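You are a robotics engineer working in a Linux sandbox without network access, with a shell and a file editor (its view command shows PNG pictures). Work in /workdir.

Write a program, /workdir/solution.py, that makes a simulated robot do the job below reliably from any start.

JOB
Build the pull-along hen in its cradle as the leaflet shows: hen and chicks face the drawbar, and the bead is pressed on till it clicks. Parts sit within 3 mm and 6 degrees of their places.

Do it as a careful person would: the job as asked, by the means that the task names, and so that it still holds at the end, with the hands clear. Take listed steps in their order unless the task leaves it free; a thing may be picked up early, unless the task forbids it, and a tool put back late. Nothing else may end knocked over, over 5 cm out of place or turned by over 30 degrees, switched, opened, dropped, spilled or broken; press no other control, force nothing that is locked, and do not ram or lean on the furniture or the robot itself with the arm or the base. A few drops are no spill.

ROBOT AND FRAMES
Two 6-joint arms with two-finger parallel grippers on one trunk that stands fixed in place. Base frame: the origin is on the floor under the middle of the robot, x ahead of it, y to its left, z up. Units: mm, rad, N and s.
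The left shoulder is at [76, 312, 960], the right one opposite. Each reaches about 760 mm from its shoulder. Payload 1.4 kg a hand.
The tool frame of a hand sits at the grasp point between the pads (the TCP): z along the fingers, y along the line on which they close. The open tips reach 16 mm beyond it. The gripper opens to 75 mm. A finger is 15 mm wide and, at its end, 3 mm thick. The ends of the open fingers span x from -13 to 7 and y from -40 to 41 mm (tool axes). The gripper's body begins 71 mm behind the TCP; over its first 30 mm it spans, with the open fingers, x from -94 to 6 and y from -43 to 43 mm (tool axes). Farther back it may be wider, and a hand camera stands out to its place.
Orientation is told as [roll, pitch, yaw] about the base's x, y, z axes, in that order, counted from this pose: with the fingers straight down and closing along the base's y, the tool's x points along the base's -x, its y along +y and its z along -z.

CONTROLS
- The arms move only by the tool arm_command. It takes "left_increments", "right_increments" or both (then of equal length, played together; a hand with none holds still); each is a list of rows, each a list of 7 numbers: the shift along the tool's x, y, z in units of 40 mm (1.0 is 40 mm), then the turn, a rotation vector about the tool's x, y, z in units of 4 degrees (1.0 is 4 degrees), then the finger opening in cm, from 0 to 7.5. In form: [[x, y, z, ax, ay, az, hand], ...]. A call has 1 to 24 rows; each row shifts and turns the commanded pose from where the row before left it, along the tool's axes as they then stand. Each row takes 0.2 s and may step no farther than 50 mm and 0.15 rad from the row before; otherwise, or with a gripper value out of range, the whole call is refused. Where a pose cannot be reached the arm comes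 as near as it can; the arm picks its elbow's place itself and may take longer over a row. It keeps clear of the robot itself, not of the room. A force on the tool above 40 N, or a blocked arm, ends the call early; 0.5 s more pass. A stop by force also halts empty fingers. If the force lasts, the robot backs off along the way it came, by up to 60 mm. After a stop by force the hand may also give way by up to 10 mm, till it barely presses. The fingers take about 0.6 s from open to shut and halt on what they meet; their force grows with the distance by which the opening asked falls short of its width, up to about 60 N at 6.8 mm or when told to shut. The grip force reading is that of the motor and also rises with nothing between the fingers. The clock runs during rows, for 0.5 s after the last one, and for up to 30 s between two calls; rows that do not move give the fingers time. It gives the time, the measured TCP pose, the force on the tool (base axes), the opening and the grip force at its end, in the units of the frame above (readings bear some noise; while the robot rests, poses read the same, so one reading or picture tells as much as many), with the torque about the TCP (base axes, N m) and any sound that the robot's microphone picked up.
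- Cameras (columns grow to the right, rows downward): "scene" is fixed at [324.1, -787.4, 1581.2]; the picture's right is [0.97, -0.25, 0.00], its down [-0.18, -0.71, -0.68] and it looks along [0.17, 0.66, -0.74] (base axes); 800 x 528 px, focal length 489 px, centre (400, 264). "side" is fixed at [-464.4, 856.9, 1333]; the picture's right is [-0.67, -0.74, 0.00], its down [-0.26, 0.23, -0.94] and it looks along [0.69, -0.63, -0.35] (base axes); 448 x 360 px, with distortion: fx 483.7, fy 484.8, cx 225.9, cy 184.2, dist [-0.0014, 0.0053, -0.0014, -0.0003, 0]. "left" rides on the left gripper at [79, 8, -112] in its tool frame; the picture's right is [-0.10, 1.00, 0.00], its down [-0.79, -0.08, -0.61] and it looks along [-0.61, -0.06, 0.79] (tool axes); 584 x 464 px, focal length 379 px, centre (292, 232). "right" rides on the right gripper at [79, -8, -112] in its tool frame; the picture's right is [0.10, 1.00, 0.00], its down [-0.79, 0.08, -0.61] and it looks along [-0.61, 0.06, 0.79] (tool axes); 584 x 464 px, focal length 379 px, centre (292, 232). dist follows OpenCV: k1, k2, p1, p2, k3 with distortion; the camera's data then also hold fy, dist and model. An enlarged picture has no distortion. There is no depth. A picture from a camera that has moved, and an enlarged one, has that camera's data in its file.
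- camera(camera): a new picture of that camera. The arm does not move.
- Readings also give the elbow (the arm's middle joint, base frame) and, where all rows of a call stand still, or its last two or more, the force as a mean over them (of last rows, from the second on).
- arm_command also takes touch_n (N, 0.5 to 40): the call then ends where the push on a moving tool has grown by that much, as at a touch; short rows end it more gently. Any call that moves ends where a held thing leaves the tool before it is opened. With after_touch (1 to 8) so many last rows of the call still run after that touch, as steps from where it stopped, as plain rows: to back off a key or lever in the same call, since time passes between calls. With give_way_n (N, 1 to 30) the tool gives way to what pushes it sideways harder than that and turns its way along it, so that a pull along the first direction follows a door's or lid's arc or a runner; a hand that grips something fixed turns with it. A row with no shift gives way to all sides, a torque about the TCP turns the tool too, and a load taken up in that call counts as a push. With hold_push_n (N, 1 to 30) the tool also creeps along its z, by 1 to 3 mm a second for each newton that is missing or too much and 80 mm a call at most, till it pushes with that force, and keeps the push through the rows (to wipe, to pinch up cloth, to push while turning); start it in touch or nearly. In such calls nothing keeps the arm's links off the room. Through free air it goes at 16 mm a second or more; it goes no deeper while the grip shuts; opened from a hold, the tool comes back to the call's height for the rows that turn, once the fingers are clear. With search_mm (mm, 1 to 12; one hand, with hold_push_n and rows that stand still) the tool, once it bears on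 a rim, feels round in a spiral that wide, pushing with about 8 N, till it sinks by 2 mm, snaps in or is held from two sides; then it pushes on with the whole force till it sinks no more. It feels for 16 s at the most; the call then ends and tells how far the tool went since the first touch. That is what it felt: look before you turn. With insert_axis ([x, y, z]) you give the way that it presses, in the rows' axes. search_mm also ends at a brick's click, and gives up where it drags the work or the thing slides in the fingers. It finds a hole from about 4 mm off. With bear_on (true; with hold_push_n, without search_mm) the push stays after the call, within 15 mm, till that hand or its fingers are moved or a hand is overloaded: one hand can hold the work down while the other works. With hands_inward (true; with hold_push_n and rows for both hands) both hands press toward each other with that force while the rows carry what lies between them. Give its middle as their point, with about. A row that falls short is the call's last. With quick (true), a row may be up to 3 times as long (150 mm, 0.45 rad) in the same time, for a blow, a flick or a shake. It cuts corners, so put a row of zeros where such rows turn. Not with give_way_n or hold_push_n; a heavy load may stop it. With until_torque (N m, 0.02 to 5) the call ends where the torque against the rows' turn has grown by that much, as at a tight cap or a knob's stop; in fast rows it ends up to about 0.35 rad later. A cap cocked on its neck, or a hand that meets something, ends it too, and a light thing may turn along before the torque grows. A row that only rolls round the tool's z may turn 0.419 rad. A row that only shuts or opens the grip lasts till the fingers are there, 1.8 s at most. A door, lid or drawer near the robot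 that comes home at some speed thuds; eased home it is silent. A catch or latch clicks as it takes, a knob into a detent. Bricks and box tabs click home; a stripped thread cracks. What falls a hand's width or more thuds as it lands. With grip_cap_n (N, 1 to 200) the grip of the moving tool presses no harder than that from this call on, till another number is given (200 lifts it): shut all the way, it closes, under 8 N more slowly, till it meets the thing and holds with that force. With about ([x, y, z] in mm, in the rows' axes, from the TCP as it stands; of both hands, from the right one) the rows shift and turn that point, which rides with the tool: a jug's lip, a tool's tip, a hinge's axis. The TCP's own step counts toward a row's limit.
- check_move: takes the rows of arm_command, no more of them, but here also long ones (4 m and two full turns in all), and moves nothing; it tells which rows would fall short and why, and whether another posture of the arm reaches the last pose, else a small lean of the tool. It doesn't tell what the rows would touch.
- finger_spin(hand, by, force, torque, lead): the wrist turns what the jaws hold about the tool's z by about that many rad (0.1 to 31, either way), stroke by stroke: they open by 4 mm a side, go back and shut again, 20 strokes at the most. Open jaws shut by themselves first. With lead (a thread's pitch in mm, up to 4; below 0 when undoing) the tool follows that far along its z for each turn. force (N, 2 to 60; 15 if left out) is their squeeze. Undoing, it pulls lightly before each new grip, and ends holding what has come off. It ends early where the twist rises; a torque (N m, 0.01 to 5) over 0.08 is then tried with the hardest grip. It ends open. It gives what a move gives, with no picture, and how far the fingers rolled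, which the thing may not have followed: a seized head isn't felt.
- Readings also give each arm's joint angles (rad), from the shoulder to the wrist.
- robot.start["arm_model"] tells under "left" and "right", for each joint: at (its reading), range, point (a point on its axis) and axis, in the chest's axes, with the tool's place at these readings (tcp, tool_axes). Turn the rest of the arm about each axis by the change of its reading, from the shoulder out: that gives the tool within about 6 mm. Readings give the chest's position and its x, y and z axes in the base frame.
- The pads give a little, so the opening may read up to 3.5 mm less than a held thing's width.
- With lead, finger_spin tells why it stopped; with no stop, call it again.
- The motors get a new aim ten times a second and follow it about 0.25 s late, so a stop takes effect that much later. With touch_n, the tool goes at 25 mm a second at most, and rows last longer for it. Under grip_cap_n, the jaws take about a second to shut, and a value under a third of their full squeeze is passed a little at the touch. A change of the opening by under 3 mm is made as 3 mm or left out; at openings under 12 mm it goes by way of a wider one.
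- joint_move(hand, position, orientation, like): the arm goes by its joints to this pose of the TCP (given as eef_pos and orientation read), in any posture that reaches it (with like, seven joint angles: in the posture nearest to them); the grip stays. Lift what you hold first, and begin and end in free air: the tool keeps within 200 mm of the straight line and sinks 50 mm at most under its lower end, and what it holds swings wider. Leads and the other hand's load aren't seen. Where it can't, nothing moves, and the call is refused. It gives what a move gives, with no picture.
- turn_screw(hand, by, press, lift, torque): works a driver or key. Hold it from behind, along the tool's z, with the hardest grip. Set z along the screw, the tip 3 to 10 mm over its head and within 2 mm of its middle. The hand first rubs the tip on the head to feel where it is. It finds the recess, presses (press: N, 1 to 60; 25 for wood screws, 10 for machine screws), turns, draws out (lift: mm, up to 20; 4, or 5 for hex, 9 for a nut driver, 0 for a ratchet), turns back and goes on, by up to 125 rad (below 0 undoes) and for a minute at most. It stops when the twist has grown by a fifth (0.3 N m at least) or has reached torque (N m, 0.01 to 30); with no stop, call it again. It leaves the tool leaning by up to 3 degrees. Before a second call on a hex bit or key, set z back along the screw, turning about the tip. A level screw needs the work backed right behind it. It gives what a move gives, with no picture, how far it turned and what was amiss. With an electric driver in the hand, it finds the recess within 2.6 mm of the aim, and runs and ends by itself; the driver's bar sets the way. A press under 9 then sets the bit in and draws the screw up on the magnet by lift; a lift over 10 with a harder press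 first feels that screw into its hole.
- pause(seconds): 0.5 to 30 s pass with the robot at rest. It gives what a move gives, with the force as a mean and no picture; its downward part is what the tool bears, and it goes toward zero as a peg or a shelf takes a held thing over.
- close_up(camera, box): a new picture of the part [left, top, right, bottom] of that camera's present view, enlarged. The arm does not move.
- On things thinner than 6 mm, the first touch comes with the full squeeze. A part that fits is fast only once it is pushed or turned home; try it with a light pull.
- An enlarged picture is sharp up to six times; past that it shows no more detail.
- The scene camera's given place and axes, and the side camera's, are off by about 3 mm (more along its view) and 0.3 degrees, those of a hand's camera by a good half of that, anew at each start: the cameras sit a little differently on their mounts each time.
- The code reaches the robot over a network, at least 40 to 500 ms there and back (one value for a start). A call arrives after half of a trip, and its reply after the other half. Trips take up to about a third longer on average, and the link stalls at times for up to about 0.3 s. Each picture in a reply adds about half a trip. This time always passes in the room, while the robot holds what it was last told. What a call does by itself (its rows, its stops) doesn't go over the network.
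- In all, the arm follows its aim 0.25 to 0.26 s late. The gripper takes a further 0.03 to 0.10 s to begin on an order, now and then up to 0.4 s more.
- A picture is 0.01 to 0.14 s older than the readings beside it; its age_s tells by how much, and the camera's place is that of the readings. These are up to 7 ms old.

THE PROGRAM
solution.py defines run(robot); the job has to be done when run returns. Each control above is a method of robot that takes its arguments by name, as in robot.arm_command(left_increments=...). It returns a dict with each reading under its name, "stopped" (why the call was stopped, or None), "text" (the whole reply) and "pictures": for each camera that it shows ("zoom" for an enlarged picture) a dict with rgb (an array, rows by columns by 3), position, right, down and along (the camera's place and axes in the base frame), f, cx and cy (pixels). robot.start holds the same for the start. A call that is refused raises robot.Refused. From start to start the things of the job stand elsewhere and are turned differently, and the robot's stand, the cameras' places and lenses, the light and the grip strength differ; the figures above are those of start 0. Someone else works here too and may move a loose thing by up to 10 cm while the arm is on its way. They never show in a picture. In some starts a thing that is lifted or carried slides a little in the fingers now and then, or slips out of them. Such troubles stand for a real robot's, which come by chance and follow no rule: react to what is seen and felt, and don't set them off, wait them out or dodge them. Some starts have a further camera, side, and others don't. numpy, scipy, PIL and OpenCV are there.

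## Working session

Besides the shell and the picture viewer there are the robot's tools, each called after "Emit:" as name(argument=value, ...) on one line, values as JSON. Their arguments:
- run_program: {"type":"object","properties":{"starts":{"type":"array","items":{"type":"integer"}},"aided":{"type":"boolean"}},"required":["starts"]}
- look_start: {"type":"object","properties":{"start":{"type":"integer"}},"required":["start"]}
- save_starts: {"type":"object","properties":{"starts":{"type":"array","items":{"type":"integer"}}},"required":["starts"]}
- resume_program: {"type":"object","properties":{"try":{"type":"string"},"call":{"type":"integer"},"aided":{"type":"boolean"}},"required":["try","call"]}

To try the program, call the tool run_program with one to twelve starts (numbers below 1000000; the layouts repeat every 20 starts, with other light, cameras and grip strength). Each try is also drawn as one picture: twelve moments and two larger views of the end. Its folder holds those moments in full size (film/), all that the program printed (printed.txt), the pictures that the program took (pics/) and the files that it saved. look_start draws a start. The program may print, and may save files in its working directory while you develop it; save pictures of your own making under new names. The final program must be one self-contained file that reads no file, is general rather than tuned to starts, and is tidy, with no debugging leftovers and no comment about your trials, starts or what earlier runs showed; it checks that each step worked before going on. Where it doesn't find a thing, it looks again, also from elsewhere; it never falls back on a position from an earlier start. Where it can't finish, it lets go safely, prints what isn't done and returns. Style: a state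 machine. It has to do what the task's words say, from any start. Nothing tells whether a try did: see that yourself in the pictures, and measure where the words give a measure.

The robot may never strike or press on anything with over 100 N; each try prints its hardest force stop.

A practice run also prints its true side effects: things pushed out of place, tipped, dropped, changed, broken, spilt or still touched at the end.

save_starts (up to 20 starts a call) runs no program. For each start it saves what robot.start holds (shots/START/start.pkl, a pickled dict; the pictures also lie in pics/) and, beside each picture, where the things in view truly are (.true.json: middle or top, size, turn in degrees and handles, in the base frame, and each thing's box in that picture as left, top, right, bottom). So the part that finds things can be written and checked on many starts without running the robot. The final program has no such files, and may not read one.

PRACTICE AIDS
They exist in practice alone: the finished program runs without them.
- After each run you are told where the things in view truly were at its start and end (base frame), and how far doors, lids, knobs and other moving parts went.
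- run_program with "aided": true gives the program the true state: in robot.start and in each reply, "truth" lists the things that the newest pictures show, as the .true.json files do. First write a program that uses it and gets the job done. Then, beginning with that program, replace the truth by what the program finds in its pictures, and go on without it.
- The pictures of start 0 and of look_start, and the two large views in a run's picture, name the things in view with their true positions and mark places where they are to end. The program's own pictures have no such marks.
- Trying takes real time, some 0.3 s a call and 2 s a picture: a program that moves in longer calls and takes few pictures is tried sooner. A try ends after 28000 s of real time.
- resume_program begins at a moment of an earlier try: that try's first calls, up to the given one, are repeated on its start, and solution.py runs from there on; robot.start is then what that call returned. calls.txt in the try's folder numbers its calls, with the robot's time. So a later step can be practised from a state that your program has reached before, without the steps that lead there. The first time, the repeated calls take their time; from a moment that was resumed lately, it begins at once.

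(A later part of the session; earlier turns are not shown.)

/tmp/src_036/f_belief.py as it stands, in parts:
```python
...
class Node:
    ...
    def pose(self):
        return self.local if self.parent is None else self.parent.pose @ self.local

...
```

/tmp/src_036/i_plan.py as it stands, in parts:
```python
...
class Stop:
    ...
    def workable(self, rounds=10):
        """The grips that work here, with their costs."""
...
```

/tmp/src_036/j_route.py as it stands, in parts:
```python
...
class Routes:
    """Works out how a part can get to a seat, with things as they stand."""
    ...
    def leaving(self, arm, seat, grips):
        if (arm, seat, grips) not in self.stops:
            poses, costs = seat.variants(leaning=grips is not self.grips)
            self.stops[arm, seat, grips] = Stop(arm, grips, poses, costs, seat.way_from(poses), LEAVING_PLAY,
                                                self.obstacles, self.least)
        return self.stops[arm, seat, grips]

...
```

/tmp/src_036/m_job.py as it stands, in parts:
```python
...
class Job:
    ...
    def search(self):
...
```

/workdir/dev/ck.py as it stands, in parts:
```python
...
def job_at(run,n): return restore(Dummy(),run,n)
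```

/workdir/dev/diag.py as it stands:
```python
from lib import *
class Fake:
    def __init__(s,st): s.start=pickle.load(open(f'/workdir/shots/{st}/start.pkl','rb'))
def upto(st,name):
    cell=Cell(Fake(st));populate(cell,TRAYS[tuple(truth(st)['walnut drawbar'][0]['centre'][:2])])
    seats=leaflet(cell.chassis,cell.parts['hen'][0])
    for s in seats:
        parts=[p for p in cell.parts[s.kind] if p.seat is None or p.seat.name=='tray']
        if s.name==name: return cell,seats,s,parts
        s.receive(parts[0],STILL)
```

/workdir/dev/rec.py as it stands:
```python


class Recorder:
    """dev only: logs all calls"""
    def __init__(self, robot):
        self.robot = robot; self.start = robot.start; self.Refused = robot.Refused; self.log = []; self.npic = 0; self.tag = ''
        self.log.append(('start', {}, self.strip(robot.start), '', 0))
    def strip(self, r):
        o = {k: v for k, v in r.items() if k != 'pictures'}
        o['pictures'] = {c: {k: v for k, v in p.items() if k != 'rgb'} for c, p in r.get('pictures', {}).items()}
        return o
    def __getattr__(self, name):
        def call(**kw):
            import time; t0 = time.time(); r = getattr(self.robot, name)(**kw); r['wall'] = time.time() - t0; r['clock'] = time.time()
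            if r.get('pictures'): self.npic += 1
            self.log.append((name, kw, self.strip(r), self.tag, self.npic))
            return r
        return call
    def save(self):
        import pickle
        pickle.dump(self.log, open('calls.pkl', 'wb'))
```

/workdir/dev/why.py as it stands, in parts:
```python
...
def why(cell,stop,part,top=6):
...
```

View /tmp/a.png

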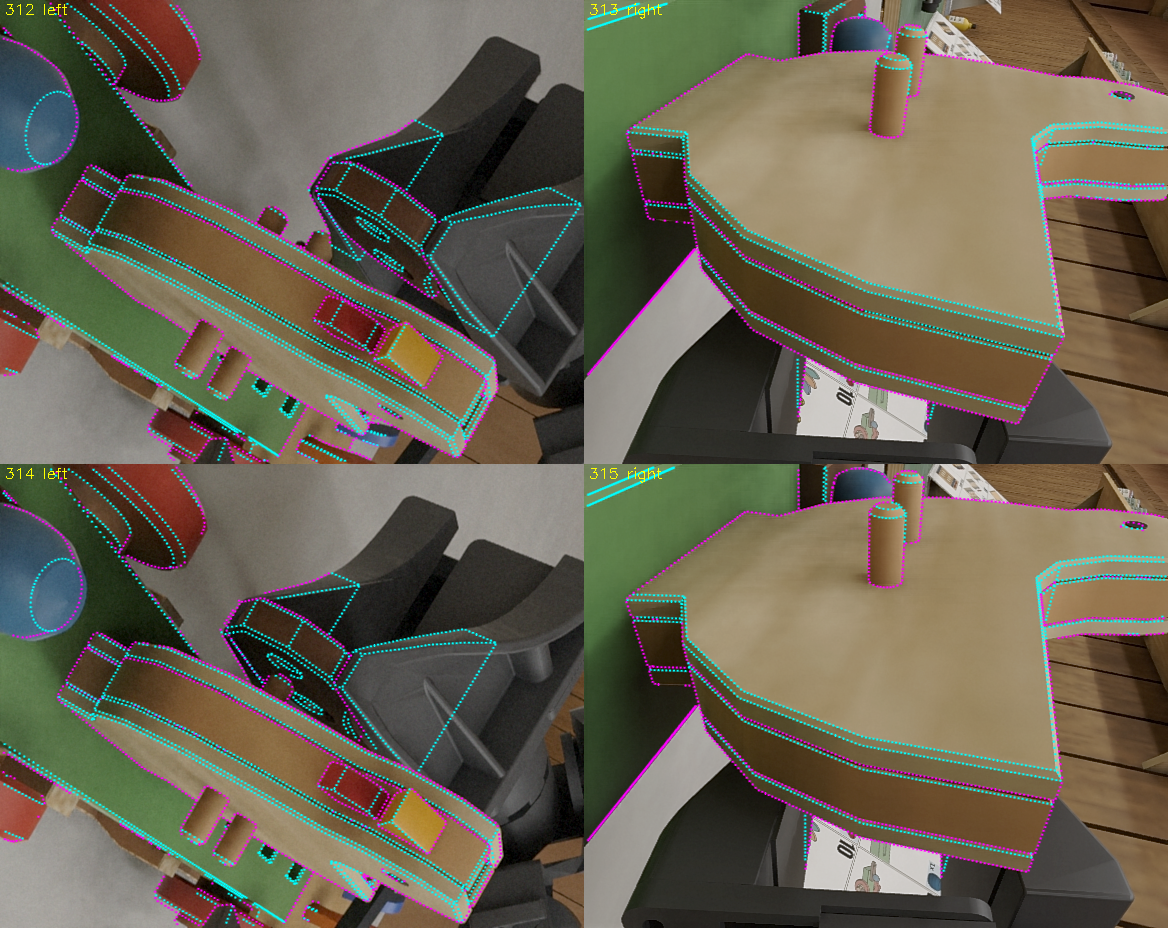

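```bash
cd /workdir; dev/v 036_start24 840 890 | grep -v watch | tail -22; for r in 036_start26 036_start9 036_start11 035_start7 035_start6; do echo $r; grep -h "wing .* cost" runs/$r/log.txt | cut -c1-100 | head -9; done; for f in dev/fk/*.txt; do echo $f $(grep -h "> right wing" $f | awk '{print $4, $6, $7}' | tr '\n' ';'); done
```

```text
= route 849 p280
 -> right wing right cost 18.8 grip w 38.3 dir [0.3 0.8 -0.4] MEET
= reach 849 p280
= grasp 855 p282
 in hand [1.5 0.5 1.1 -6.7 0.4 0.4] gap 36.1 width 38.3
= route 867 p286
 -> right wing left cost 27.2 grip w 9.8 dir [0 -0.8 -0.4] MEET
= reach 867 p286
= grasp 873 p288
 in hand [-1.7 0 -1.1 0 0 0.1] gap 9.5 width 9.8
= route 886 p292
 -> right wing right cost 18.8 grip w 38.3 dir [0.4 0.8 -0.4] MEET
= reach 886 p292
036_start26
   -> right wing right cost 28.5 grip w 9.8 dir [ 0.   -0.21 -0.98]
   -> right wing left cost 27.2 grip w 58.7 dir [0.85 0.1  0.52] MEET
   -> right wing right cost 18.0 grip w 38.3 dir [0.94 0.1  0.33] MEET
   -> right wing right cost 22.0 put right wing [ 6.  -0.   0.  -0.   0.  -2.5]
   -> right wing left cost 26.7 grip w 9.8 dir [ 0.01 -0.66 -0.75] MEET
   -> right wing right cost 18.7 grip w 38.3 dir [ 0.43  0.79 -0.44] MEET
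   -> right wing right cost 23.1 put right wing [ 8.  -0.   0.   0.  -0.  -2.5]
   -> right wing left cost 26.5 grip w 9.8 dir [-0.03 -0.63 -0.78] MEET
   -> right wing right cost 18.6 grip w 38.8 dir [ 0.43  0.78 -0.45] MEET
036_start9
   -> right wing right cost 17.7 grip w 9.8 dir [ 0.    0.05 -1.  ]
   -> right wing left cost 16.5 grip w 38.1 dir [-0.05 -0.96 -0.29] MEET
   -> right wing left cost 11.5 put right wing [ 8.   0.   0.   0.  -0.   2.5]
   -> left wing right cost 14.7 grip w 9.8 dir [-0.01 -0.54 -0.84]
   -> left wing left cost 12.8 grip w 38.1 dir [ 1.   -0.02 -0.  ] MEET
   -> left wing left cost 5.1 put left wing [0. 0. 0. 0. 0. 0.]
036_start11
   -> right wing right cost 19.6 grip w 9.8 dir [ 0.01  0.05 -1.  ]
   -> right wing left cost 18.4 grip w 38.1 dir [-0.14 -0.95 -0.28] MEET
   -> right wing left cost 9.3 put right wing [ 8. -0.  0.  0.  0.  0.]
   -> left wing right cost 14.9 grip w 9.8 dir [-0.07 -0.35 -0.93]
   -> left wing left cost 14.1 grip w 38.1 dir [ 0.98 -0.19 -0.03] MEET
   -> left wing left cost 3.6 put left wing [0. 0. 0. 0. 0. 0.]
035_start7
   -> right wing right cost 19.1 grip w 9.8 dir [-0.    0.05 -1.  ]
   -> right wing left cost 17.8 grip w 38.1 dir [ 0.05 -0.96 -0.29] MEET
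   -> right wing left cost 11.0 put right wing [8. 0. 0. 0. 0. 0.]
   -> left wing right cost 14.4 grip w 9.8 dir [ 0.01 -0.54 -0.84]
   -> left wing left cost 12.3 grip w 38.1 dir [ 1.    0.01 -0.02] MEET
   -> left wing left cost 3.8 put left wing [0. 0. 0. 0. 0. 0.]
035_start6
   -> right wing right cost 28.2 grip w 9.8 dir [ 0.   -0.16 -0.99]
   -> right wing left cost 27.1 grip w 58.7 dir [0.76 0.11 0.64] MEET
   -> right wing right cost 18.2 grip w 38.3 dir [0.95 0.29 0.13] MEET
   -> right wing right cost 13.5 put right wing [ 6.   0.   0.   0.  -0.  -2.5]
   -> right wing left cost 29.2 grip w 9.8 dir [-0.04 -0.63 -0.78] MEET
   -> right wing right cost 20.5 grip w 38.3 dir [ 0.43  0.77 -0.48] MEET
   -> right wing right cost 16.2 put right wing [ 8.   0.   0.  -2.5 -0.  -0. ]
   -> right wing right cost 19.7 put right wing [ 6.  -0.   0.  -2.5  0.   0. ]
   -> right wing left cost 33.2 grip w 9.8 dir [-0.   -0.62 -0.78] MEET
dev/fk/20.txt right 18.4 grip;left 17.2 grip;left 8.3 put;right 24.7 grip;left 17.2 grip;left 9.3 put;left 7.8 put;
dev/fk/22.txt right 19.3 grip;left 18.2 grip;left 9.5 put;
dev/fk/24.txt right 19.2 grip;left 17.9 grip;left 9.8 put;
dev/fk/25.txt right 19.2 grip;left 17.8 grip;left 9.0 put;
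dev/fk/26.txt right 30.5 grip;left 29.1 grip;right 22.0 grip;right 16.5 put;
dev/fk/27.txt right 18.9 grip;left 17.7 grip;left 8.8 put;
dev/fk/28.txt right 18.9 grip;left 17.7 grip;left 8.7 put;
dev/fk/29.txt
dev/fk/31.txt right 19.1 grip;left 17.9 grip;left 9.0 put;
dev/fk/32.txt right 19.3 grip;left 18.0 grip;left 9.3 put;
dev/fk/35.txt right 31.3 grip;left 28.8 grip;right 19.9 grip;right 15.7 put;left 28.1 grip;right 20.0 grip;right 16.9 put;
dev/fk/36.txt right 19.7 grip;left 18.5 grip;left 9.8 put;
dev/fk/37.txt right 19.0 grip;left 17.8 grip;left 9.3 put;
dev/fk/39.txt right 30.5 grip;left 29.6 grip;right 19.9 grip;right 15.8 put;
```

```bash
cd /workdir; cat src/k_travel.py
```

```text
# ---------------------------------------------------------------- travelling

TRAVEL_ROOM, AMPLE_ROOM, ELBOW_ROOM = 14.0, 30.0, 45.0
JOINT_LEVERS = np.array([480.0, 480.0, 350.0, 230.0, 180.0, 100.0])


class Space:
    """The room that an arm, with its load, has among the things and beside the other arm."""

    def __init__(self, cell, arm):
        self.arm, other = arm, arm.other
        load = cell.riding_on(arm)[1:]
        self.load = np.concatenate([place(t.local, t.shape.sparse) for t in load] + [np.zeros((0, 3))])
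        self.obstacles = cell.obstacles(load, hand_bodies(other.pose, other.gap))
        self.bulk = bulk_balls(other, other.pose)

    def room(self, postures):
        """The tool's pose and the least clearance in each posture."""
        tools = np.array([self.arm.pose_at(q) for q in postures])
        hand = np.concatenate([hand_balls(tools, np.full(len(tools), self.arm.gap)),
                               [np.c_[place(T, self.load), np.ones(len(self.load))] for T in tools]], 1)
        balls = np.concatenate([hand, [limb_balls(self.arm, q) for q in postures]], 1)
        bulky = balls[:, np.r_[np.nonzero(HAND[:, 4] == 0)[0], hand.shape[1]:balls.shape[1]]]
        return tools, np.min([self.obstacles.clearance(balls, AMPLE_ROOM), between_balls(hand, self.bulk),
                              between_balls(bulky, self.bulk) - BULK_ROOM + TRAVEL_ROOM, room_at_trunk(hand)], 0)


def detours(arm, q):
    """Postures that lead away from things."""
    tool = arm.pose_at(q)
    inward = unit((arm.chain.foot - tool[:3, 3]) * [1, 1, 0])
    poses = [shifted(tool @ frame(-back * Z), up * Z + near * inward)
             for back, up, near in ((0, 40, 0), (0, 80, 0), (0, 140, 0), (45, 0, 0), (90, 0, 0), (40, 50, 0),
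                                    (50, 110, 0), (0, 50, 40), (0, 100, 80), (0, 15, 70), (0, 25, 10), (20, 0, 20))]
    postures, room = arm.reach(np.array(poses))
    return [*postures[room > 2], *(q - [0, lift, 0, 0, 0, 0] for lift in (0.15, 0.35))]


def find_way(space, start, goal, thrift=1.0):
    """Postures that lead from one to the other with room to spare, and the room at each."""
    ends, end_room = space.room([start, goal])

    def spare(postures):
        tools, room = space.room(postures)
        near_ends = end_room + 0.12 / thrift * strides(tools[:, None], ends) - 0.6 * thrift
        return room, room >= np.minimum(TRAVEL_ROOM / thrift, near_ends.min(1))

    random = np.random.default_rng(int(thrift))
    scattered = (start + (goal - start) * random.random((40, 1)) + random.normal(0, 0.25, (40, 6))
                 - [0, 0.3, 0, 0, 0, 0]).clip(JOINT_RANGE[:, 0] + 0.1, JOINT_RANGE[:, 1] - 0.1)
    vias = np.array([*detours(space.arm, start), *detours(space.arm, goal), *scattered])
    nodes = np.vstack([start, goal, vias[spare(vias)[1] & (vias[:, 2] > ELBOW_ZERO + 0.1)]])
    cost, legs = cdist(nodes * JOINT_LEVERS, nodes * JOINT_LEVERS) + 30, {}
    while True:
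        total, before = dijkstra(cost, indices=0, return_predecessors=True)
        if np.isinf(total[1]):
            return find_way(space, start, goal, thrift + 1) if thrift < 3 else None
        route = [1]
        while route[0]:
            route.insert(0, before[route[0]])
        steps = list(zip(route, route[1:]))
        for a, b in (step for step in steps if step not in legs):
            postures = np.linspace(nodes[a], nodes[b], int(cost[a, b] / 16) + 2)[1:]
            room, enough = spare(postures)
            if not enough.all():
                cost[a, b] = cost[b, a] = np.inf
                break
            legs[a, b] = postures, room
        else:
            return [np.concatenate(part) for part in zip(*(legs[step] for step in steps))]


def follow(arm, postures, room, short):
    """Drives along a way, the slower the less room there is, and stops short of its end."""
    tools = np.array([arm.read] + [arm.chain.tool(q) for q in postures])
    rows = np.cumsum(strides(tools[1:], tools[:-1]) / np.clip(1.5 * room, 10, 45)).astype(int)
    far = np.nonzero(strides(tools[1:], tools[-1]) >= short)[0]
    if len(far):
        kept = np.append(np.nonzero(np.diff(rows[:far[-1] + 1]))[0], far[-1])
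        arm.drive(tools[kept + 1], pace=48)
        arm.idle_force = max(arm.idle_force, arm.force)


def park(cell, arm):
    way = find_way(Space(cell, arm), arm.q, arm.home)
    if way is None:
        raise Setback(f"the {arm.side} arm has no way back")
    follow(arm, *way, 0)


def travel(cell, arm, goal, short=0.0):
    """Takes an arm to a tool pose. An idle arm that is in the way goes home first."""
    posture, room = arm.solve(goal)
    if room < -1:
        raise Setback(f"the {arm.side} arm cannot reach")
    other = arm.other
    idle = len(cell.riding_on(other)) == 1 and other.escape is None and np.abs(other.q - other.home).max() > 0.1
    crowded = idle and between_balls(arm_balls(arm, goal, arm.gap), arm_balls(other, other.pose, other.gap)) < ELBOW_ROOM
    way = None if crowded else find_way(Space(cell, arm), arm.q, posture)
    if way is None and idle:
        park(cell, other)
        way = find_way(Space(cell, arm), arm.q, posture)
    if way is None:
        raise Impasse(f"the {arm.side} arm has no clear way")
    follow(arm, *way, short)


def set_opening(cell, arm, opening):
    """Opens or shuts an empty hand, after drawing it back from whatever the fingers would meet."""
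    if abs(arm.opening - opening) < 1:
        return
    other = arm.other
    obstacles, gaps = cell.obstacles(extra=hand_bodies(other.pose, other.gap)), np.linspace(arm.gap, opening, 12)
    for q in (arm.q, *detours(arm, arm.q)):
        if obstacles.clearance(hand_balls(np.array([arm.pose_at(q)] * len(gaps)), gaps)).min() > 4:
            if q is not arm.q:
                travel(cell, arm, arm.pose_at(q))
            break
    arm.spread_to(opening)


# ---------------------------------------------------------------- choosing viewpoints

def looking(eye, target):
    return frame(eye, tool_axes(target - eye, -Z + 1e-3 * X))


def in_sight(cell, eye, target, things, unseen):
    """How well some things near a point show from an eye, 0 to 1."""
    lens = dict(rgb=np.zeros((64, 64, 3)), f=32 * np.linalg.norm(target - eye) / (0.7 * WINDOW), cx=32, cy=32)
    view = View(lens, looking(eye, target))
    owners, bodies = cell.bodies()
    everything = Drawing(view, bodies, [i for i, owner in enumerate(owners) if owner is not unseen])
    merit = 1.0
    for thing in things:
        group = [owners.index(t) for t in cell.riding_on(thing)]
        shown = np.isin(everything.owners[everything.face], group).sum()
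        merit *= shown / max(np.count_nonzero(Drawing(view, bodies, group).face), 1)
    return merit


def onlookers(cell, target, things):
    """The fixed cameras that have a fair view of some things near a point."""
    return [name for name, camera in cell.cameras.items() if camera.parent is None and camera.covers(target)
            and in_sight(cell, camera.pose[:3, 3], target, things, None) > 0.35]


def crossing(rays, across):
    """How far rays are from running along any of some directions, 0 to 1."""
    return np.prod([np.linalg.norm(np.cross(rays, unit(a)), axis=-1) for a in across], 0) * np.ones(len(rays))


def viewpoint(cell, arm, target, things, across, distances, work):
    """A tool pose, clear of the other tool's poses, from which things near a point show well; and how well."""
    random, count = np.random.default_rng(0), 6000
    mount = cell.cameras[arm.side].local
    aside = np.c_[random.uniform(-20, -8, count), random.uniform(-10, 10, count), np.zeros(count)] * DEGREE
    turns = Rotation.random(count, random_state=0)
    eyes = frames(target - turns.apply(Z) * random.uniform(*distances, (count, 1)),
                  (turns * Rotation.from_rotvec(aside)).as_matrix())
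    tools = eyes @ inv(mount)
    effort = strain(arm, tools) + np.linalg.norm((arm.reach(tools)[0] - arm.q) * JOINT_LEVERS, axis=1) / 900
    far = np.linalg.norm(eyes[:, :3, 3] - target, axis=1)
    rays = unit(eyes[:, :3, 3] - target)
    hoped = crossing(rays, across) * np.exp(-effort / 12) * (distances[0] / far) ** 0.4 * (rays[:, 2] > 0.12)
    other = np.vstack([arm_balls(arm.other, T, arm.other.gap) for T in (arm.other.pose, *work)])
    space, best = Space(cell, arm), (None, 0.0)
    for _ in range(90):
        k = hoped.argmax()
        if hoped[k] <= best[1]:
            break
        if (between_balls(arm_balls(arm, tools[k], WIDE_OPEN), other) > ELBOW_ROOM + 5
                and space.room([arm.reach(tools[k])[0]])[1][0] > 25):
            merit = hoped[k] * in_sight(cell, eyes[k, :3, 3], target, things, arm)
            best = max(best, (tools[k], merit), key=lambda pair: pair[1])
            hoped[rays @ rays[k] > np.cos(12 * DEGREE)] = 0
        hoped[k] = 0
    return best


def post_observer(cell, arm, target, things, across=(), distances=(200, 400), work=()):
    """Takes an idle arm to where its camera sees things well, and tells whether there is such a place."""
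    goal, merit = viewpoint(cell, arm, target, things, across, distances, work)
    if merit > 0.05:
        set_opening(cell, arm, WIDE_OPEN)
        travel(cell, arm, goal)
    return merit > 0.05


# ---------------------------------------------------------------- pressing with the fingertips

HOLD_OFFSET, HOLD_FORCE = 18.0, 26.0


def fingertip(axes):
    """The point of shut fingers that meets a level face first."""
    return [1.4, 0, TIP + 0.8] - np.multiply.outer(np.clip(30 * axes[..., 2, 0], -5, 5), X)


def bearing_pose(cell, arm, spots, others):
    """Where shut fingertips can bear down on one of some spots, clear of the other tool's poses; and the cost."""
    random, count = np.random.default_rng(0), 5000
    angles = random.uniform(-1, 1, (count, 3)) * [180, 60, 10 if len(spots) == 1 else 30]
    axes = Rotation.from_euler("ZYX", angles, degrees=True).as_matrix() @ HAND_DOWN
    tools = frames(random.choice(spots, count) - np.einsum("nij,nj->ni", axes, fingertip(axes)), axes)
    cost = strain(arm, tools, 20 * Z) + 12 * (1 + tools[:, 2, 2])
    other = np.vstack([arm_balls(arm.other, T, arm.other.gap + LEAVING_PLAY) for T in others])
    order = np.argsort(cost)[:min(300, np.isfinite(cost).sum())]
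    if len(order):
        order = order[cell.obstacles().clearance(hand_balls(shifted(tools[order], 7 * Z), 0 * order)) > 4.5]
    room = np.array([between_balls(bulk_balls(arm, T), other) for T in tools[order]])
    if not np.any(room > BULK_ROOM):
        return None, np.inf
    cost = np.where(room > BULK_ROOM, cost[order] + 100 / np.clip(room, 1, 120), np.inf)
    return tools[order[cost.argmin()]], cost.min()


def come_to_bear(cell, arm, pose):
    """Brings shut fingertips to just above a pose."""
    set_opening(cell, arm, 0)
    travel(cell, arm, shifted(pose, 28 * Z))
    arm.escape = 30 * Z
    arm.settle(shifted(pose, 8 * Z), (1.5, 1.5, 3), fingertip(pose), np.eye(3))


def holding_pose(cell, arm, side, work):
    """Where an arm can press on one side of the chassis while the other works; None if nowhere."""
    spots = place(cell.chassis.pose, [(side * HOLD_OFFSET, y, 0) for y in range(-165, 135, 3)])
    return bearing_pose(cell, arm, spots, work)[0]


def hold_down(cell, arm, side, work):
    """Presses on one side of the chassis until the arm is told to get clear; tells whether there is room to."""
    pose = holding_pose(cell, arm, side, work)
    if pose is not None:
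        come_to_bear(cell, arm, pose)
        arm.go(pose, pace=3, pressing=True)
        arm.press(pose, -HOLD_FORCE * Z, fingertip(pose))
        cell.chassis.jostle()
    return pose is not None
```

```bash
cd /workdir; dev/v 036_start24 740 850 | grep -v "^ watch\|advance" | tail -42; ls runs/036_start24/ck | sort -n | tail -5 | tr '\n' ' ';  ls runs/036_start26/ck | sort -n | tail -5 | tr '\n' ' '
```

```text
= grasp 744 p242
 in hand [-2.0 0 -2.4 -7.7 -3.2 0.3] gap 36.1 width 38.3
= route 756 p246
 -> right wing right cost 18.5 put right wing [6. 0 0 -2.5 0 0]
= approach 756 p246
= line_up 764 p248
= enter 767 p250
= line_up 774 p252
= enter 780 p256
= line_up 786 p258
= route 792 p262
 -> right wing left cost 26.5 grip w 9.8 dir [0 -0.6 -0.7] MEET
= reach 792 p262
= grasp 799 p264
 in hand [-1.8 0 -0.6 0 -0.5 -0.3] gap 9.7 width 9.8
= route 812 p268
 -> right wing right cost 19.0 grip w 38.8 dir [0.4 0.7 -0.4] MEET
= reach 812 p268
= grasp 818 p270
 in hand [-0.3 0 2.5 -9.0 1.3 1.0] gap 36.3 width 38.8
= route 831 p274
 -> right wing left cost 27.1 grip w 9.8 dir [-0.1 -0.9 -0.3] MEET
= reach 831 p274
= grasp 837 p276
 in hand [-1.0 0 -0.7 0 1.5 0.4] gap 9.7 width 9.8
= route 849 p280
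 -> right wing right cost 18.8 grip w 38.3 dir [0.3 0.8 -0.4] MEET
= reach 849 p280
470.pkl 532.pkl 571.pkl 612.pkl 665.pkl 405.pkl 454.pkl 491.pkl 528.pkl 580.pkl 
```

```bash
cd /workdir; cat src/i_plan.py; cat dev/base.py | head -120
```

```text
# ---------------------------------------------------------------- keeping clear

TIP, LEAFLET_FRONT, BULK_ROOM = 16.0, 672.0, 36.0
TRUNK_FRONT, TRUNK_TOP = 160.0, 960.0
CAMERA_AT = np.array([79.0, 0.0, -112.0])


def finger_at(z):
    """The finger's span along the tool's x, and its inner and outer face, at some z."""
    return [np.interp(-z, -FINGER[:, 0], column) for column in FINGER[:, 1:].T]


def fill_hand():
    """Balls that fill a shut hand: middle, radius, and the way each goes as the hand opens."""
    balls, z = [], TIP - 1.3
    while z > -62:
        back, front, inner, outer = finger_at(z)
        r = (outer - inner) / 2
        for x in np.linspace(back + r, front - 0.8 * r, int((front - back) / (1.3 * r)) + 1):
            balls += [(x, side * (inner + r), z, 1.05 * r, side) for side in (1, -1)]
        z -= 1.2 * r
    balls += [(x, y, -80, 11, 0) for x in np.linspace(-85, -4, 6) for y in np.linspace(-34, 34, 5)]
    balls += [(x, y, -90, 16, 0) for x in (-80, -44, -9) for y in (-29, 0, 29)]
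    balls += [(-44, 0, z, 42, 0) for z in (-125, -160, -195)]
    balls += [(80, y, -112, 17, 0) for y in (-8, 8)] + [(x, 0, -112, 12, 0) for x in (15, 35, 55)]
    return np.array(balls)


HAND = fill_hand()


def hand_balls(tools, gaps):
    """The hand's balls (x, y, z, radius) for some tool poses and openings."""
    local = HAND[:, :3] + np.multiply.outer(np.asarray(gaps) / 2, np.outer(HAND[:, 4], Y))
    middles = local @ np.swapaxes(tools[..., :3, :3], -1, -2) + tools[..., None, :3, 3]
    return np.concatenate([middles, np.broadcast_to(HAND[:, 3:4], middles.shape[:-1] + (1,))], -1)


def limb_balls(arm, q):
    return np.array([(*(start + (end - start) * (k + 1) / count), radius)
                     for (start, end), (radius, length) in zip(arm.chain.limbs(q), LIMBS.values())
                     for count in [round(length / 38)] for k in range(count)])


def arm_balls(arm, tool, gap):
    return np.vstack([hand_balls(tool, gap), limb_balls(arm, arm.chain.solve(tool)[0])])


def bulk_balls(arm, tool):
    """An arm without its fingers."""
    return np.vstack([hand_balls(tool, 0.0)[HAND[:, 4] == 0], limb_balls(arm, arm.chain.solve(tool)[0])])


def between_balls(these, those):
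    """The least distance between two sets of balls; the first may be a stack of sets."""
    far = np.linalg.norm(these[..., None, :3] - those[:, :3], axis=-1)
    return (far - these[..., None, 3] - those[:, 3]).min((-1, -2))


def room_in_cell(balls):
    """The room above the table and before the strip at its back, where the leaflet leans."""
    x, y, z, radius = np.moveaxis(balls, -1, 0)
    leaflet = np.maximum(LEAFLET_FRONT + 0.3 * (z - TABLE) - x, np.maximum(y - 110, -320 - y))
    return np.minimum(z - TABLE, leaflet) - radius


def room_at_trunk(balls):
    return (np.maximum(balls[..., 0] - TRUNK_FRONT, balls[..., 2] - TRUNK_TOP) - balls[..., 3]).min(-1)


class Obstacles:
    """Some bodies, each a (shape, pose) pair, in the cell or by themselves."""

    def __init__(self, bodies, in_cell=True):
        self.in_cell = in_cell
        self.fine, self.coarse = (
            cKDTree(np.concatenate([place(pose, getattr(shape, grain)) for shape, pose in bodies] + [[0 * Z]]),
                    balanced_tree=False, compact_nodes=False) for grain in ("cloud", "sparse"))

    def clearance(self, balls, most=6.0):
        """The least room around each set of balls."""
        room = np.minimum(room_in_cell(balls), most) if self.in_cell else np.full(balls.shape[:-1], float(most))
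        radii = balls.reshape(-1, *balls.shape[-2:])[0, :, 3]
        for tree, low, high in ((self.fine, 0, 4), (self.fine, 4, 8), (self.coarse, 8, 20),
                                (self.coarse, 20, 99)):
            chosen = (radii > low) & (radii <= high)
            if chosen.any():
                far = tree.query(balls[..., chosen, :3], eps=0.05,
                                 distance_upper_bound=radii[chosen].max() + most)[0]
                room[..., chosen] = np.minimum(room[..., chosen], far - radii[chosen])
        return room.min(-1)


# ---------------------------------------------------------------- choosing grips

def slanted(degrees):
    """A direction in the plane of an upright part, from its front round to its top."""
    return turn(X, degrees) @ Y


# For each kind: a point between the pads, the line on which they close, and a cost.
PINCHES = {
    "wheel": [((0, 0, 0), Y, 0), ((3, 0, 2), Y, 0.5), ((3, 0, 6), Y, 1.2), ((0, 0, 21), X, 1.5)],
    "pin": [((0, 0, 27.7), Y, 0), ((0, 0, 30.7), Y, 0.5)],
    "bar": [((0, y, z), X, 0.02 * abs(y - 19) + 0.4 * (z - 6)) for y in (6, 19, 32) for z in (6, 7.5, 9)],
    "bead": [((0, 0, 10.5), Y, 0)],
    "hen": [((0, y, z), X, 0) for y, z in ((40, 106), (-20, 66), (18, 72), (44, 60), (-46, 62))]
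           + [((x, 5, 46.5), Y, 2) for x in (-19, 19)] + [((0, 45, 105.3), Y, 5)],
    "wing": [((0, y, z), X, 0) for y, z in ((4, 10), (17, 9), (-18, 7), (2, -11), (20, -5), (-14, -5))]
            + [((x, y, z), slanted(a), cost + 0.2 * abs(x)) for x in (-2.5, 0, 2.5) for y, z, a, cost in (
                (-0.6, 8, -9, 1.5), (7.5, -1, 79.5, 1), (6, 1, 105, 1))],
    "teal": [((0, -2, 44), X, 0), ((0, -1, 26), X, 0.3), ((0, -1, 10), X, 0.5), ((0, -2, 39.4), Y, 1),
             ((0, -2, 45), Y, 1.2)],
    "orange": [((0, -12, 44), X, 0), ((0, -4, 26), X, 0.3), ((0, -1, 10), X, 0.5),
               ((0, -9.5, 37.4), slanted(21), 1), ((0, -11, 43), slanted(10), 1.2), ((0, -12, 45), slanted(21), 1.2)],
    "blue": [((0, -19, 32), X, 0), ((0, -7, 19), X, 0.3), ((0, -2, 6), X, 0.5), ((0, -12, 26), slanted(45), 1)]
            + [((0, -18, 31), slanted(a), 1) for a in (10, 15, 22, 30, 40)],
    "comb": [((0, 0.4, 13), X, 0), ((0, 0.4, 9.5), Y, 1.5)],
    "chick": [((0, 7.5, 36), X, 0), ((0, 0, 15), X, 0), ((0, 0, 15.5), Y, 2), ((0, 1, 30), slanted(10), 3)],
}
ROUND = ("wheel", "pin", "bead")
GRIP_DEPTHS = ((5.0, 0.6), (10.0, 0.0))


class Grips:
    """Some ways to hold a part: tool frames in its own frame, their widths and their costs."""

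    def __init__(self, frames, widths, costs, origins=None):
        self.frames, self.widths, self.costs = np.array(frames), np.array(widths), np.array(costs)
        self.origins = origins


def pad_contacts(points):
    """Where closing fingers meet points given in the tool's axes, and how far from opposite.

    None where a finger would only catch them with its edge or its root.
    """
    x, y, z = points[points[:, 2] < TIP + 0.7].T
    back, front, inner, _ = finger_at(z)
    within = np.minimum(TIP - z, np.minimum(x - back, front - x))
    faces, patches = [], []
    for side in (1, -1):
        height = np.where(within > -0.7, side * y - inner, -np.inf)
        faces.append(side * height.max())
        patches.append(np.c_[x, z][(height > height.max() - 0.6) & (within > 1.5) & (z > TIP - 32)])
    if len(patches[0]) and len(patches[1]):
        return faces, np.arctan2(cKDTree(patches[0]).query(patches[1])[0].min(), faces[0] - faces[1]) / DEGREE
    return None


@lru_cache(None)
def grips_for(kind):
    """Every approach to every pinch with which the pads get a fair hold."""
    shape, found = SHAPES[kind], []
    for point, closing, cost in PINCHES[kind]:
        start = unit(np.cross(closing, Y if abs(closing[0]) > 0.5 else X))
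        for angle, side, (depth, extra) in itertools.product(range(0, 360, 3), (1, -1), GRIP_DEPTHS):
            axes = tool_axes(turn(closing, angle) @ start, side * closing)
            tool = frame(point, axes) @ frame([-0.7 * np.mean(finger_at(TIP - depth)[:2]), 0, depth - TIP])
            x, _, z = place(inv(tool), shape.sparse).T
            if np.any((z < -60) & (x > -100) & ((x < 12) | (z < -90))):
                continue
            contacts = pad_contacts(place(inv(tool), shape.cloud))
            if contacts and contacts[1] < 27:
                (high, low), skew = contacts
                found.append((tool @ frame([0, (high + low) / 2, 0]), high - low,
                              cost + extra + max(skew - 5, 0) / 7))
    return Grips(*zip(*found))


@lru_cache(None)
def likenesses(kind):
    """The turns that leave a part looking the same."""
    if kind == "wheel":
        return np.array([frame(R=turn(X, a) @ turn(Z, b)) for a in range(0, 360, 12) for b in (0, 180)])
    if kind in ROUND:
        return np.array([frame(R=turn(Z, a)) for a in range(0, 360, 12)])
    if kind == "bar":
        return np.array([frame(), frame(BAR_THICKNESS * Z, turn(Y, 180))])
    return np.eye(4)[None]


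def nearest_likeness(kind, pose):
    turns = likenesses(kind)
    return turns[(turns[:, :3, :3] * pose[:3, :3]).sum((1, 2)).argmax()]


BACK_OFF, HOVER = 30.0, 5.0
TAKING_PLAY, LEAVING_PLAY = 10.0, 7.0
LEAST_ROOM = 4.0


def strain(arm, tools, ways=(0, 0, 0)):
    """What it costs an arm to work at some tool poses: more near its mishaps, endless where it cannot."""
    q, room = arm.reach(tools)
    for other in (tools @ frame(-BACK_OFF * Z), shifted(tools, ways)):
        room = np.minimum(room, arm.reach(other)[1] + 3)
    cost = 0.35 * (q[:, 4] - np.pi / 2) ** 2 + 0.1 * q[:, 5] ** 2 + 0.8 * (1 + tools[:, 2, 2])
    cost += sum(2.5 * np.exp(-(strides(tools, mishap) / 40) ** 2) for mishap in arm.mishaps)
    return np.where(room > LEAST_ROOM, cost + 4 * np.exp((LEAST_ROOM - np.maximum(room, 0)) / 8), np.inf)


def least_room(checks, least):
    """The least clearance over some checks, each (obstacles, tool poses, openings)."""
    room = np.full(len(checks[0][1]), 6.0)
    for obstacles, tools, gaps in checks:
        left = room > least
        if left.any():
            room[left] = np.minimum(room[left], obstacles.clearance(hand_balls(tools[left], gaps[left])))
    return room


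class Stop:
    """What it costs one arm to take or leave a part somewhere, by grip and by the part's pose.

    ways are the shifts that free the part from those poses.
    Clearance is only worked out when asked for.
    """

    def __init__(self, arm, grips, poses, costs, ways, play, obstacles, least):
        self.grips, self.poses, self.play = grips, poses, play
        self.ways = np.broadcast_to(ways, (len(poses), 3))
        self.obstacles, self.least = obstacles, least
        self.cost = np.full((len(grips.frames), len(poses)), np.inf)
        self.checked = np.zeros(self.cost.shape, bool)
        for k, pose in enumerate(poses):
            tools = pose @ grips.frames
            sane = (tools[:, 2, 2] < 0.25) & (tools[:, 2] @ [*CAMERA_AT, 1] > TABLE + 18)
            sane[sane] = arm.reach(tools[sane])[1] > LEAST_ROOM
            if sane.any():
                self.cost[sane, k] = strain(arm, tools[sane], self.ways[k])
        self.cost += costs

    def check(self, grips, poses):
        fresh = ~self.checked[grips, poses] & np.isfinite(self.cost[grips, poses])
        grips, poses = grips[fresh], poses[fresh]
        self.checked[grips, poses] = True
        tools, shut = self.poses[poses] @ self.grips.frames[grips], self.grips.widths[grips] - 1.5
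        wide = shut + 1.5 + self.play
        room = least_room([(self.obstacles, at, gaps) for at, gaps in (
            (tools, wide), (tools, shut), (tools @ frame(-0.4 * BACK_OFF * Z), wide),
            (tools @ frame(-BACK_OFF * Z), wide), (shifted(tools, self.ways[poses] / 2), shut),
            (shifted(tools, self.ways[poses]), shut))], self.least)
        self.cost[grips, poses] += np.where(room > self.least, 6 * np.exp(-room / 1.6), np.inf)

    def workable(self, rounds=10):
        """The grips that work here, with their costs."""
        every = np.arange(len(self.cost))
        for _ in range(rounds):
            self.check(every, (self.cost + ~self.checked * 0.5).argmin(1))
        cost = np.where(self.checked, self.cost, np.inf)
        good = np.isfinite(cost.min(1))
        return Grips(self.grips.frames[good], self.grips.widths[good], (self.grips.costs + cost.min(1))[good],
                     cost.argmin(1)[good])


def best_grip(grips, stops, limit=np.inf):
    """The cheapest grip for some stops: its cost, its number, and the pose chosen at each stop."""
    for effort in itertools.count():
        hoped = [stop.cost + ~stop.checked * 0.02 * effort for stop in stops]
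        total = grips.costs + sum(cost.min(1) for cost in hoped)
        order = np.argsort(total)[:60]
        order = order[total[order] < limit]
        if not len(order):
            return np.inf, None, None
        chosen = np.array([cost[order].argmin(1) for cost in hoped])
        if all(stop.checked[order[0], pose] for stop, pose in zip(stops, chosen[:, 0])):
            return total[order[0]], order[0], chosen[:, 0]
        left = np.ones(len(order), bool)
        for stop, poses in zip(stops[::-1], chosen[::-1]):
            stop.check(order[left], poses[left])
            left &= np.isfinite(stop.cost[order, poses])
def traced(name):
    f=getattr(Job,name)
    def g(self):
        t=time.process_time();DEV['tag']=self.cell.robot.tag=name+' '+(self.seat.name if self.seat else '')
        if name=='choose' and DEV.get('ck',1) and hasattr(self.cell.robot,'log'): checkpoint(self,next((s.name for s in self.seats if not s.done),'end'))
        print(f'== {name} [{self.seat.name if self.seat else ""}] call {DEV.get("base",0)+len(self.cell.robot.log)-1} pic {DEV["n"]} cpu {t:.0f}');r=f(self)
        if name in('choose','route') and r in(State.REACH,State.APPROACH):
            m=self.move;print('   ->',self.seat.name,m.arm.side,f'cost {m.cost:.1f}',('put '+m.seat.name+('' if m.seat is m.seat.whole else ' PERCH')+' '+str(six(offset(np.eye(4),m.pose)))) if m.grip is None else f'grip w {m.width:.1f} dir {(self.part.pose@m.grip)[:3,2]}'+(' MEET' if m.meeting is not None else ''))
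        if name=='grasp': print('   in hand',six(offset(self.move.grip,inv(self.part.local))),'gap',round(self.move.arm.gap,1),'width',round(self.move.width,1))
        if name=='survey': print('   found',[(t.kind,t.pose[:3,3].round(1).tolist(),round(yaw_of(t.pose),1)) if t.found else t.kind+' MISSING' for t in self.cell.things if t.parent is None])
        if DEV.get('until') and name=='choose' and self.seat and self.seat.name==DEV['until']: return State.DONE
        if DEV.get('stop') and name=='recover' and sum(self.setbacks.values())>=DEV['stop']: return State.DONE
        return r
    setattr(Job,name,g)
for s in State:
    if hasattr(Job,s.name.lower()): traced(s.name.lower())
def err6(seat,pose):
    rel=inv(seat.pose)@pose;return six(offset(np.eye(4),rel@inv(nearest_likeness(seat.kind,rel))))
def chassis6(cell): return six(cell.belief.x[cell.chassis.index])
_watch=Fitting.watch
def watch(self):
    try: _watch(self)
    finally: print('   watch',err6(self.seat,self.part.pose),'hold',six(offset(self.planned_hold,self.part.local)),'ch',chassis6(self.cell)[[0,1,4]])
Fitting.watch=watch
_adv=Fitting.advance
def adv(self,step,force):
    r=_adv(self,step,force);a=self.arm;print(f'   advance F {force} ->',err6(self.seat,self.part.pose),'read',np.array(a.robot.log[-1][2][a.side+'_ft_force']));return r
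Fitting.advance=adv
_judge=Job.judge
def judge(self,seat,sides):
    r=_judge(self,seat,sides);print('   judge',seat.name,*sides,r and r.name,err6(seat,seat.part.pose));return r
Job.judge=judge
_settle=Arm.settle
def settle(self,*a,**k):
    n=len(self.robot.log);_settle(self,*a,**k);print(f'    # settle {self.side} {len(self.robot.log)-n} calls miss',self.miss(a[0],*a[2:3]))
Arm.settle=settle
_vp=viewpoint
def viewpoint(*a):
    r=_vp(*a);print(f'    # viewpoint {a[1].side} {r[1]:.2f}');return r
_press=Arm.press
def press(self,T,force,point=(0,0,0),**k):
    _press(self,T,force,point,**k)
    if self.gap<3: print('   bear',self.side,round(np.linalg.norm(force),1),'miss',self.miss(T,point),'z',round(place(self.pose,point)[2],1),'dir',T[:3,2])
Arm.press=press
```

```bash
cd /workdir; cat dev/mk.py; ls dev; cat dev/lib.py | head -60; cat dev/full.py
```

```text
"python3 dev/mk.py exp.py : builds a dev solution.py; --final builds the clean one"
import sys,pickle,os,glob
os.chdir('/workdir')
R=lambda f:open(f).read()
def clean(): return ''.join(map(R,sorted(glob.glob('/workdir/src/[a-z]_*.py'))))
def text(extra=()):
    return clean()+''.join(R('/workdir/'+f) for f in['dev/rec.py','dev/devhooks.py',*extra])+'\nTRAYS='+repr(pickle.load(open('/workdir/dev/trays.pkl','rb')))+'\n'
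if __name__=='__main__':
    t=clean() if sys.argv[1:]==['--final'] else text(sys.argv[1:]);compile(t,'solution.py','exec');open('solution.py','w').write(t)
_res.py
b
base.py
bench.py
brief.py
calls.py
ck.py
costs.py
devhooks.py
devparts.py
diag.py
e_vision_old.py
entries.py
errfit.py
errfit2.py
exp1.py
exp10.py
exp11.py
exp12.py
exp2.py
exp3.py
exp4.py
exp5.py
exp6.py
exp7.py
exp8.py
exp9.py
fake.py
findtest.py
fk
fric.py
fric2.py
fric3.py
fric4.py
full.py
hand007.pkl
hand009_2.pkl
hand009_7.pkl
handfit.py
jl.py
k.py
kin0.py
l
lib.py
light.py
mk.py
mktrays.py
models.py
moves.py
opt.py
paints.py
params.pkl
params0.py
params_v1.pkl
params_v2.pkl
params_v3.pkl
plantest.py
play.py
plot.py
rec.py
refit.py
replay_cal.py
res
s.py
scenefit.pkl
shapefit.py
shapeopt.py
show.py
simple.py
sq.py
stiff.py
sub.py
t1.py
t10.py
t11.py
t12.py
t13.py
t2.py
t3.py
t4.py
t5.py
t6.py
t7.py
t8.py
t9.py
trays.pkl
util.py
v
why.py
worst.py
xlib.py
"offline: loads the dev program's code (without experiment) and gives access to a run's shots"
import sys,os;sys.path.insert(0,'/workdir/dev')
from util import *
import mk
exec(mk.text())
def shots(run):
    "list of dicts: n, cam, view (View with estimated pose), bodies [(owner, shape name, pose)], arms"
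    S=pickle.load(open(f'/workdir/runs/{run}/shots.pkl','rb'));F=[c['file'] for c in calls(run) if c['file']];out={}
    for s in S:
        s['file']=F[s['n']-1];out[s['n']]=s
    return out
def view_of(s): return View(load(s['file']),s['pose'],(1,1,1) if s['balance'] is None else s['balance'])
def bodies_of(s): return [(SHAPES[n],T) for o,n,T in s['bodies'] if n]
DEV['stop']=5
run=devrun(lambda robot:Job(robot).run())
```

```bash
cd /workdir; cat dev/why.py; cat dev/ck.py | head -50; grep -n "def restore" -A22 dev/devhooks.py dev/rec.py | head -60
```

```text
from diag import *
def why(cell,stop,part,top=6):
    gi,pi=np.nonzero(np.isfinite(stop.cost));sel=np.random.default_rng(0).permutation(len(gi))[:3000];gi,pi=gi[sel],pi[sel]
    if not len(gi): print('   unreachable');return
    tools=stop.poses[pi]@stop.grips.frames[gi];shut=stop.grips.widths[gi]-1.5;wide=shut+1.5+stop.play
    checks=[(tools,wide),(tools,shut),(tools@frame(-.4*BACK_OFF*Z),wide),(tools@frame(-BACK_OFF*Z),wide),(shifted(tools,stop.ways[pi]/2),shut),(shifted(tools,stop.ways[pi]),shut)]
    room=np.array([stop.obstacles.clearance(hand_balls(a,g)) for a,g in checks]);seen=set()
    for k in np.argsort(-room.min(0)):
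        key=(round(shut[k]),*np.round(tools[k,:3,2]*3),np.sign(tools[k,0,0]))
        if key in seen: continue
        seen.add(key);c=room[:,k].argmin();B=hand_balls(checks[c][0][k],checks[c][1][k])
        d={t.kind+str(i):cKDTree(place(t.pose,t.shape.cloud)).query(B[:,:3])[0]-B[:,3] for i,t in enumerate(cell.things) if t is not part};d['table']=B[:,2]-B[:,3]-TABLE
        n=min(d,key=lambda n:d[n].min());b=d[n].argmin()
        print(f'   w {shut[k]+1.5:.0f} pose {pi[k]} cost {stop.cost[gi[k],pi[k]]:.1f} dir',tools[k,:3,2],'x',tools[k,:3,0],'tcp',tools[k,:3,3].round(),f'room {room[c,k]:.1f} check {c} {n} ball',HAND[b,:4].round(),'at',B[b,:3].round())
        if len(seen)>=top: break
if __name__=='__main__':
  for name in sys.argv[2:]:
    cell,seats,seat,parts=upto(int(sys.argv[1]),name);print(name)
    R=Routes(cell,parts[0],.4)
    for arm in cell.arms.values():
        for what,stop in(('take',R.taking(arm,None)),('leave',R.leaving(arm,seat,R.grips))):
            w=stop.workable();print(' ',arm.side,what,len(w.costs),np.sort(w.costs)[:5]);why(cell,stop,parts[0],4)
    t=time.time();m=R.first_move(seat,[]);print(m.cost,time.time()-t)
"load(run,n) -> job from a checkpoint, offline"
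from lib import *
np.set_printoptions(precision=2,suppress=True,linewidth=200)
class Dummy:
    start={};log=[]
    class Refused(Exception): pass
def job_at(run,n): return restore(Dummy(),run,n)
dev/devhooks.py:78:def restore(robot,run,n):
dev/devhooks.py-79-    class U(pickle.Unpickler):
dev/devhooks.py-80-        def persistent_load(self,p):
dev/devhooks.py-81-            if p=='robot': return robot
dev/devhooks.py-82-            k,v=p.split(':',1)
dev/devhooks.py-83-            if k=='view':
dev/devhooks.py-84-                f,c,w,h=eval(v);return View(dict(rgb=np.zeros((h,w,3)),f=f,cx=c[0]+.5,cy=c[1]+.5),np.eye(4))
dev/devhooks.py-85-            return SHAPES[v] if k=='shape' else globals()[v]
dev/devhooks.py-86-    job=U(open(f'/workdir/runs/{run}/ck/{n}.pkl','rb')).load();DEV['base']=n
dev/devhooks.py-87-    for a in job.cell.arms.values():
dev/devhooks.py-88-        if 'left_eef_pos' in robot.start: a.note(robot.start)
dev/devhooks.py-89-    hen=next(t for t in job.cell.things if t.kind=='hen')
dev/devhooks.py-90-    for old,new in zip(job.seats,leaflet(job.cell.chassis,hen)):
dev/devhooks.py-91-        if not old.part: old.local,old.depth,old.shorts=new.local,new.depth,new.shorts;old.__dict__.pop('perch',None) if not ('perch' in old.__dict__ and old.perch.part) else 0
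dev/devhooks.py-92-    return job
```

```bash
cd /workdir/dev; cat > t14.py <<'EOF'
from ck import *
import re
src=open('why.py').read();exec(src[src.index('def why'):src.index("if __name__")])
import glob
for run in sys.argv[1:]:
    L=open(f'/workdir/runs/{run}/log.txt').read()
    n=int(re.search(r'CHECKPOINT\D*(\d+)[^\n]*right wing',L)[1]) if re.search(r'CHECKPOINT\D*(\d+)[^\n]*right wing',L) else None
    if n is None: print([l for l in L.split('\n') if l.startswith('CHECKP')][-3:]);continue
    job=job_at(run,n);cell=job.cell;seat=next(s for s in job.seats if not s.done)
    parts=[t for t in cell.things if t.kind=='wing']
    print(run,n,seat.name,[p.pose[:3,3].round() for p in parts])
    R=Routes(cell,parts[0],.4)
    for arm in cell.arms.values():
        stop=R.leaving(arm,seat,R.grips);w=stop.workable();print(' ',arm.side,len(w.costs),np.sort(w.costs)[:5])
        if arm.side=='left': why(cell,stop,parts[0],5)
EOF
python3 t14.py 036_start24 036_start26 036_start9
```

```text
Traceback (most recent call last):
  File "/workdir/dev/t14.py", line 3, in <module>
    src=open('why.py').read();exec(src[src.index('def why'):src.index("if __name__")])
        ~~~~^^^^^^^^^^
FileNotFoundError: [Errno 2] No such file or directory: 'why.py'
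```

```bash
cd /workdir/dev; sed -i "s#open('why.py')#open('/workdir/dev/why.py')#" t14.py; python3 t14.py 036_start24 036_start26 036_start9
```

```text
036_start24 665 right wing [array([ 475., -459.,  764.]), array([ 510., -527.,  764.])]
  left 0 []
   unreachable
  right 12 [11.04 11.25 11.33 11.46 11.69]
036_start26 580 right wing [array([ 561., -472.,  764.]), array([ 563., -548.,  764.])]
  left 4 [11.   11.54 13.65 14.52]
   w 38 pose 3 cost 8.9 dir [ 0.05 -0.96 -0.26] x [-1.   -0.05 -0.01] tcp [574. -10. 845.] room 2.9 check 0 bead23 ball [ -3.  15. -60.  12.] at [574.  58. 824.]
   w 38 pose 3 cost 10.0 dir [ 0.05 -0.96 -0.26] x [-1.   -0.05 -0.01] tcp [573. -15. 844.] room 1.6 check 2 bead23 ball [ -3.  15. -60.  12.] at [572.  64. 826.]
  right 9 [10.99 11.23 11.28 11.43 11.64]
036_start9 640 right wing [array([ 456., -437.,  765.]), array([ 454., -513.,  765.])]
  left 8 [ 9.97 10.12 10.22 10.77 10.95]
   w 38 pose 3 cost 8.0 dir [ 0.01 -0.97 -0.26] x [-1.   -0.01 -0.  ] tcp [576.  -7. 845.] room 4.5 check 0 wheel5 ball [-21.   6. -18.   5.] at [597.  18. 822.]
   w 38 pose 3 cost 9.1 dir [ 0.01 -0.97 -0.26] x [-1.   -0.01 -0.  ] tcp [575. -11. 844.] room 2.5 check 0 wheel5 ball [-22.   7. -23.   6.] at [597.  19. 821.]
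  right 4 [13.   13.35 14.35 14.68]
```

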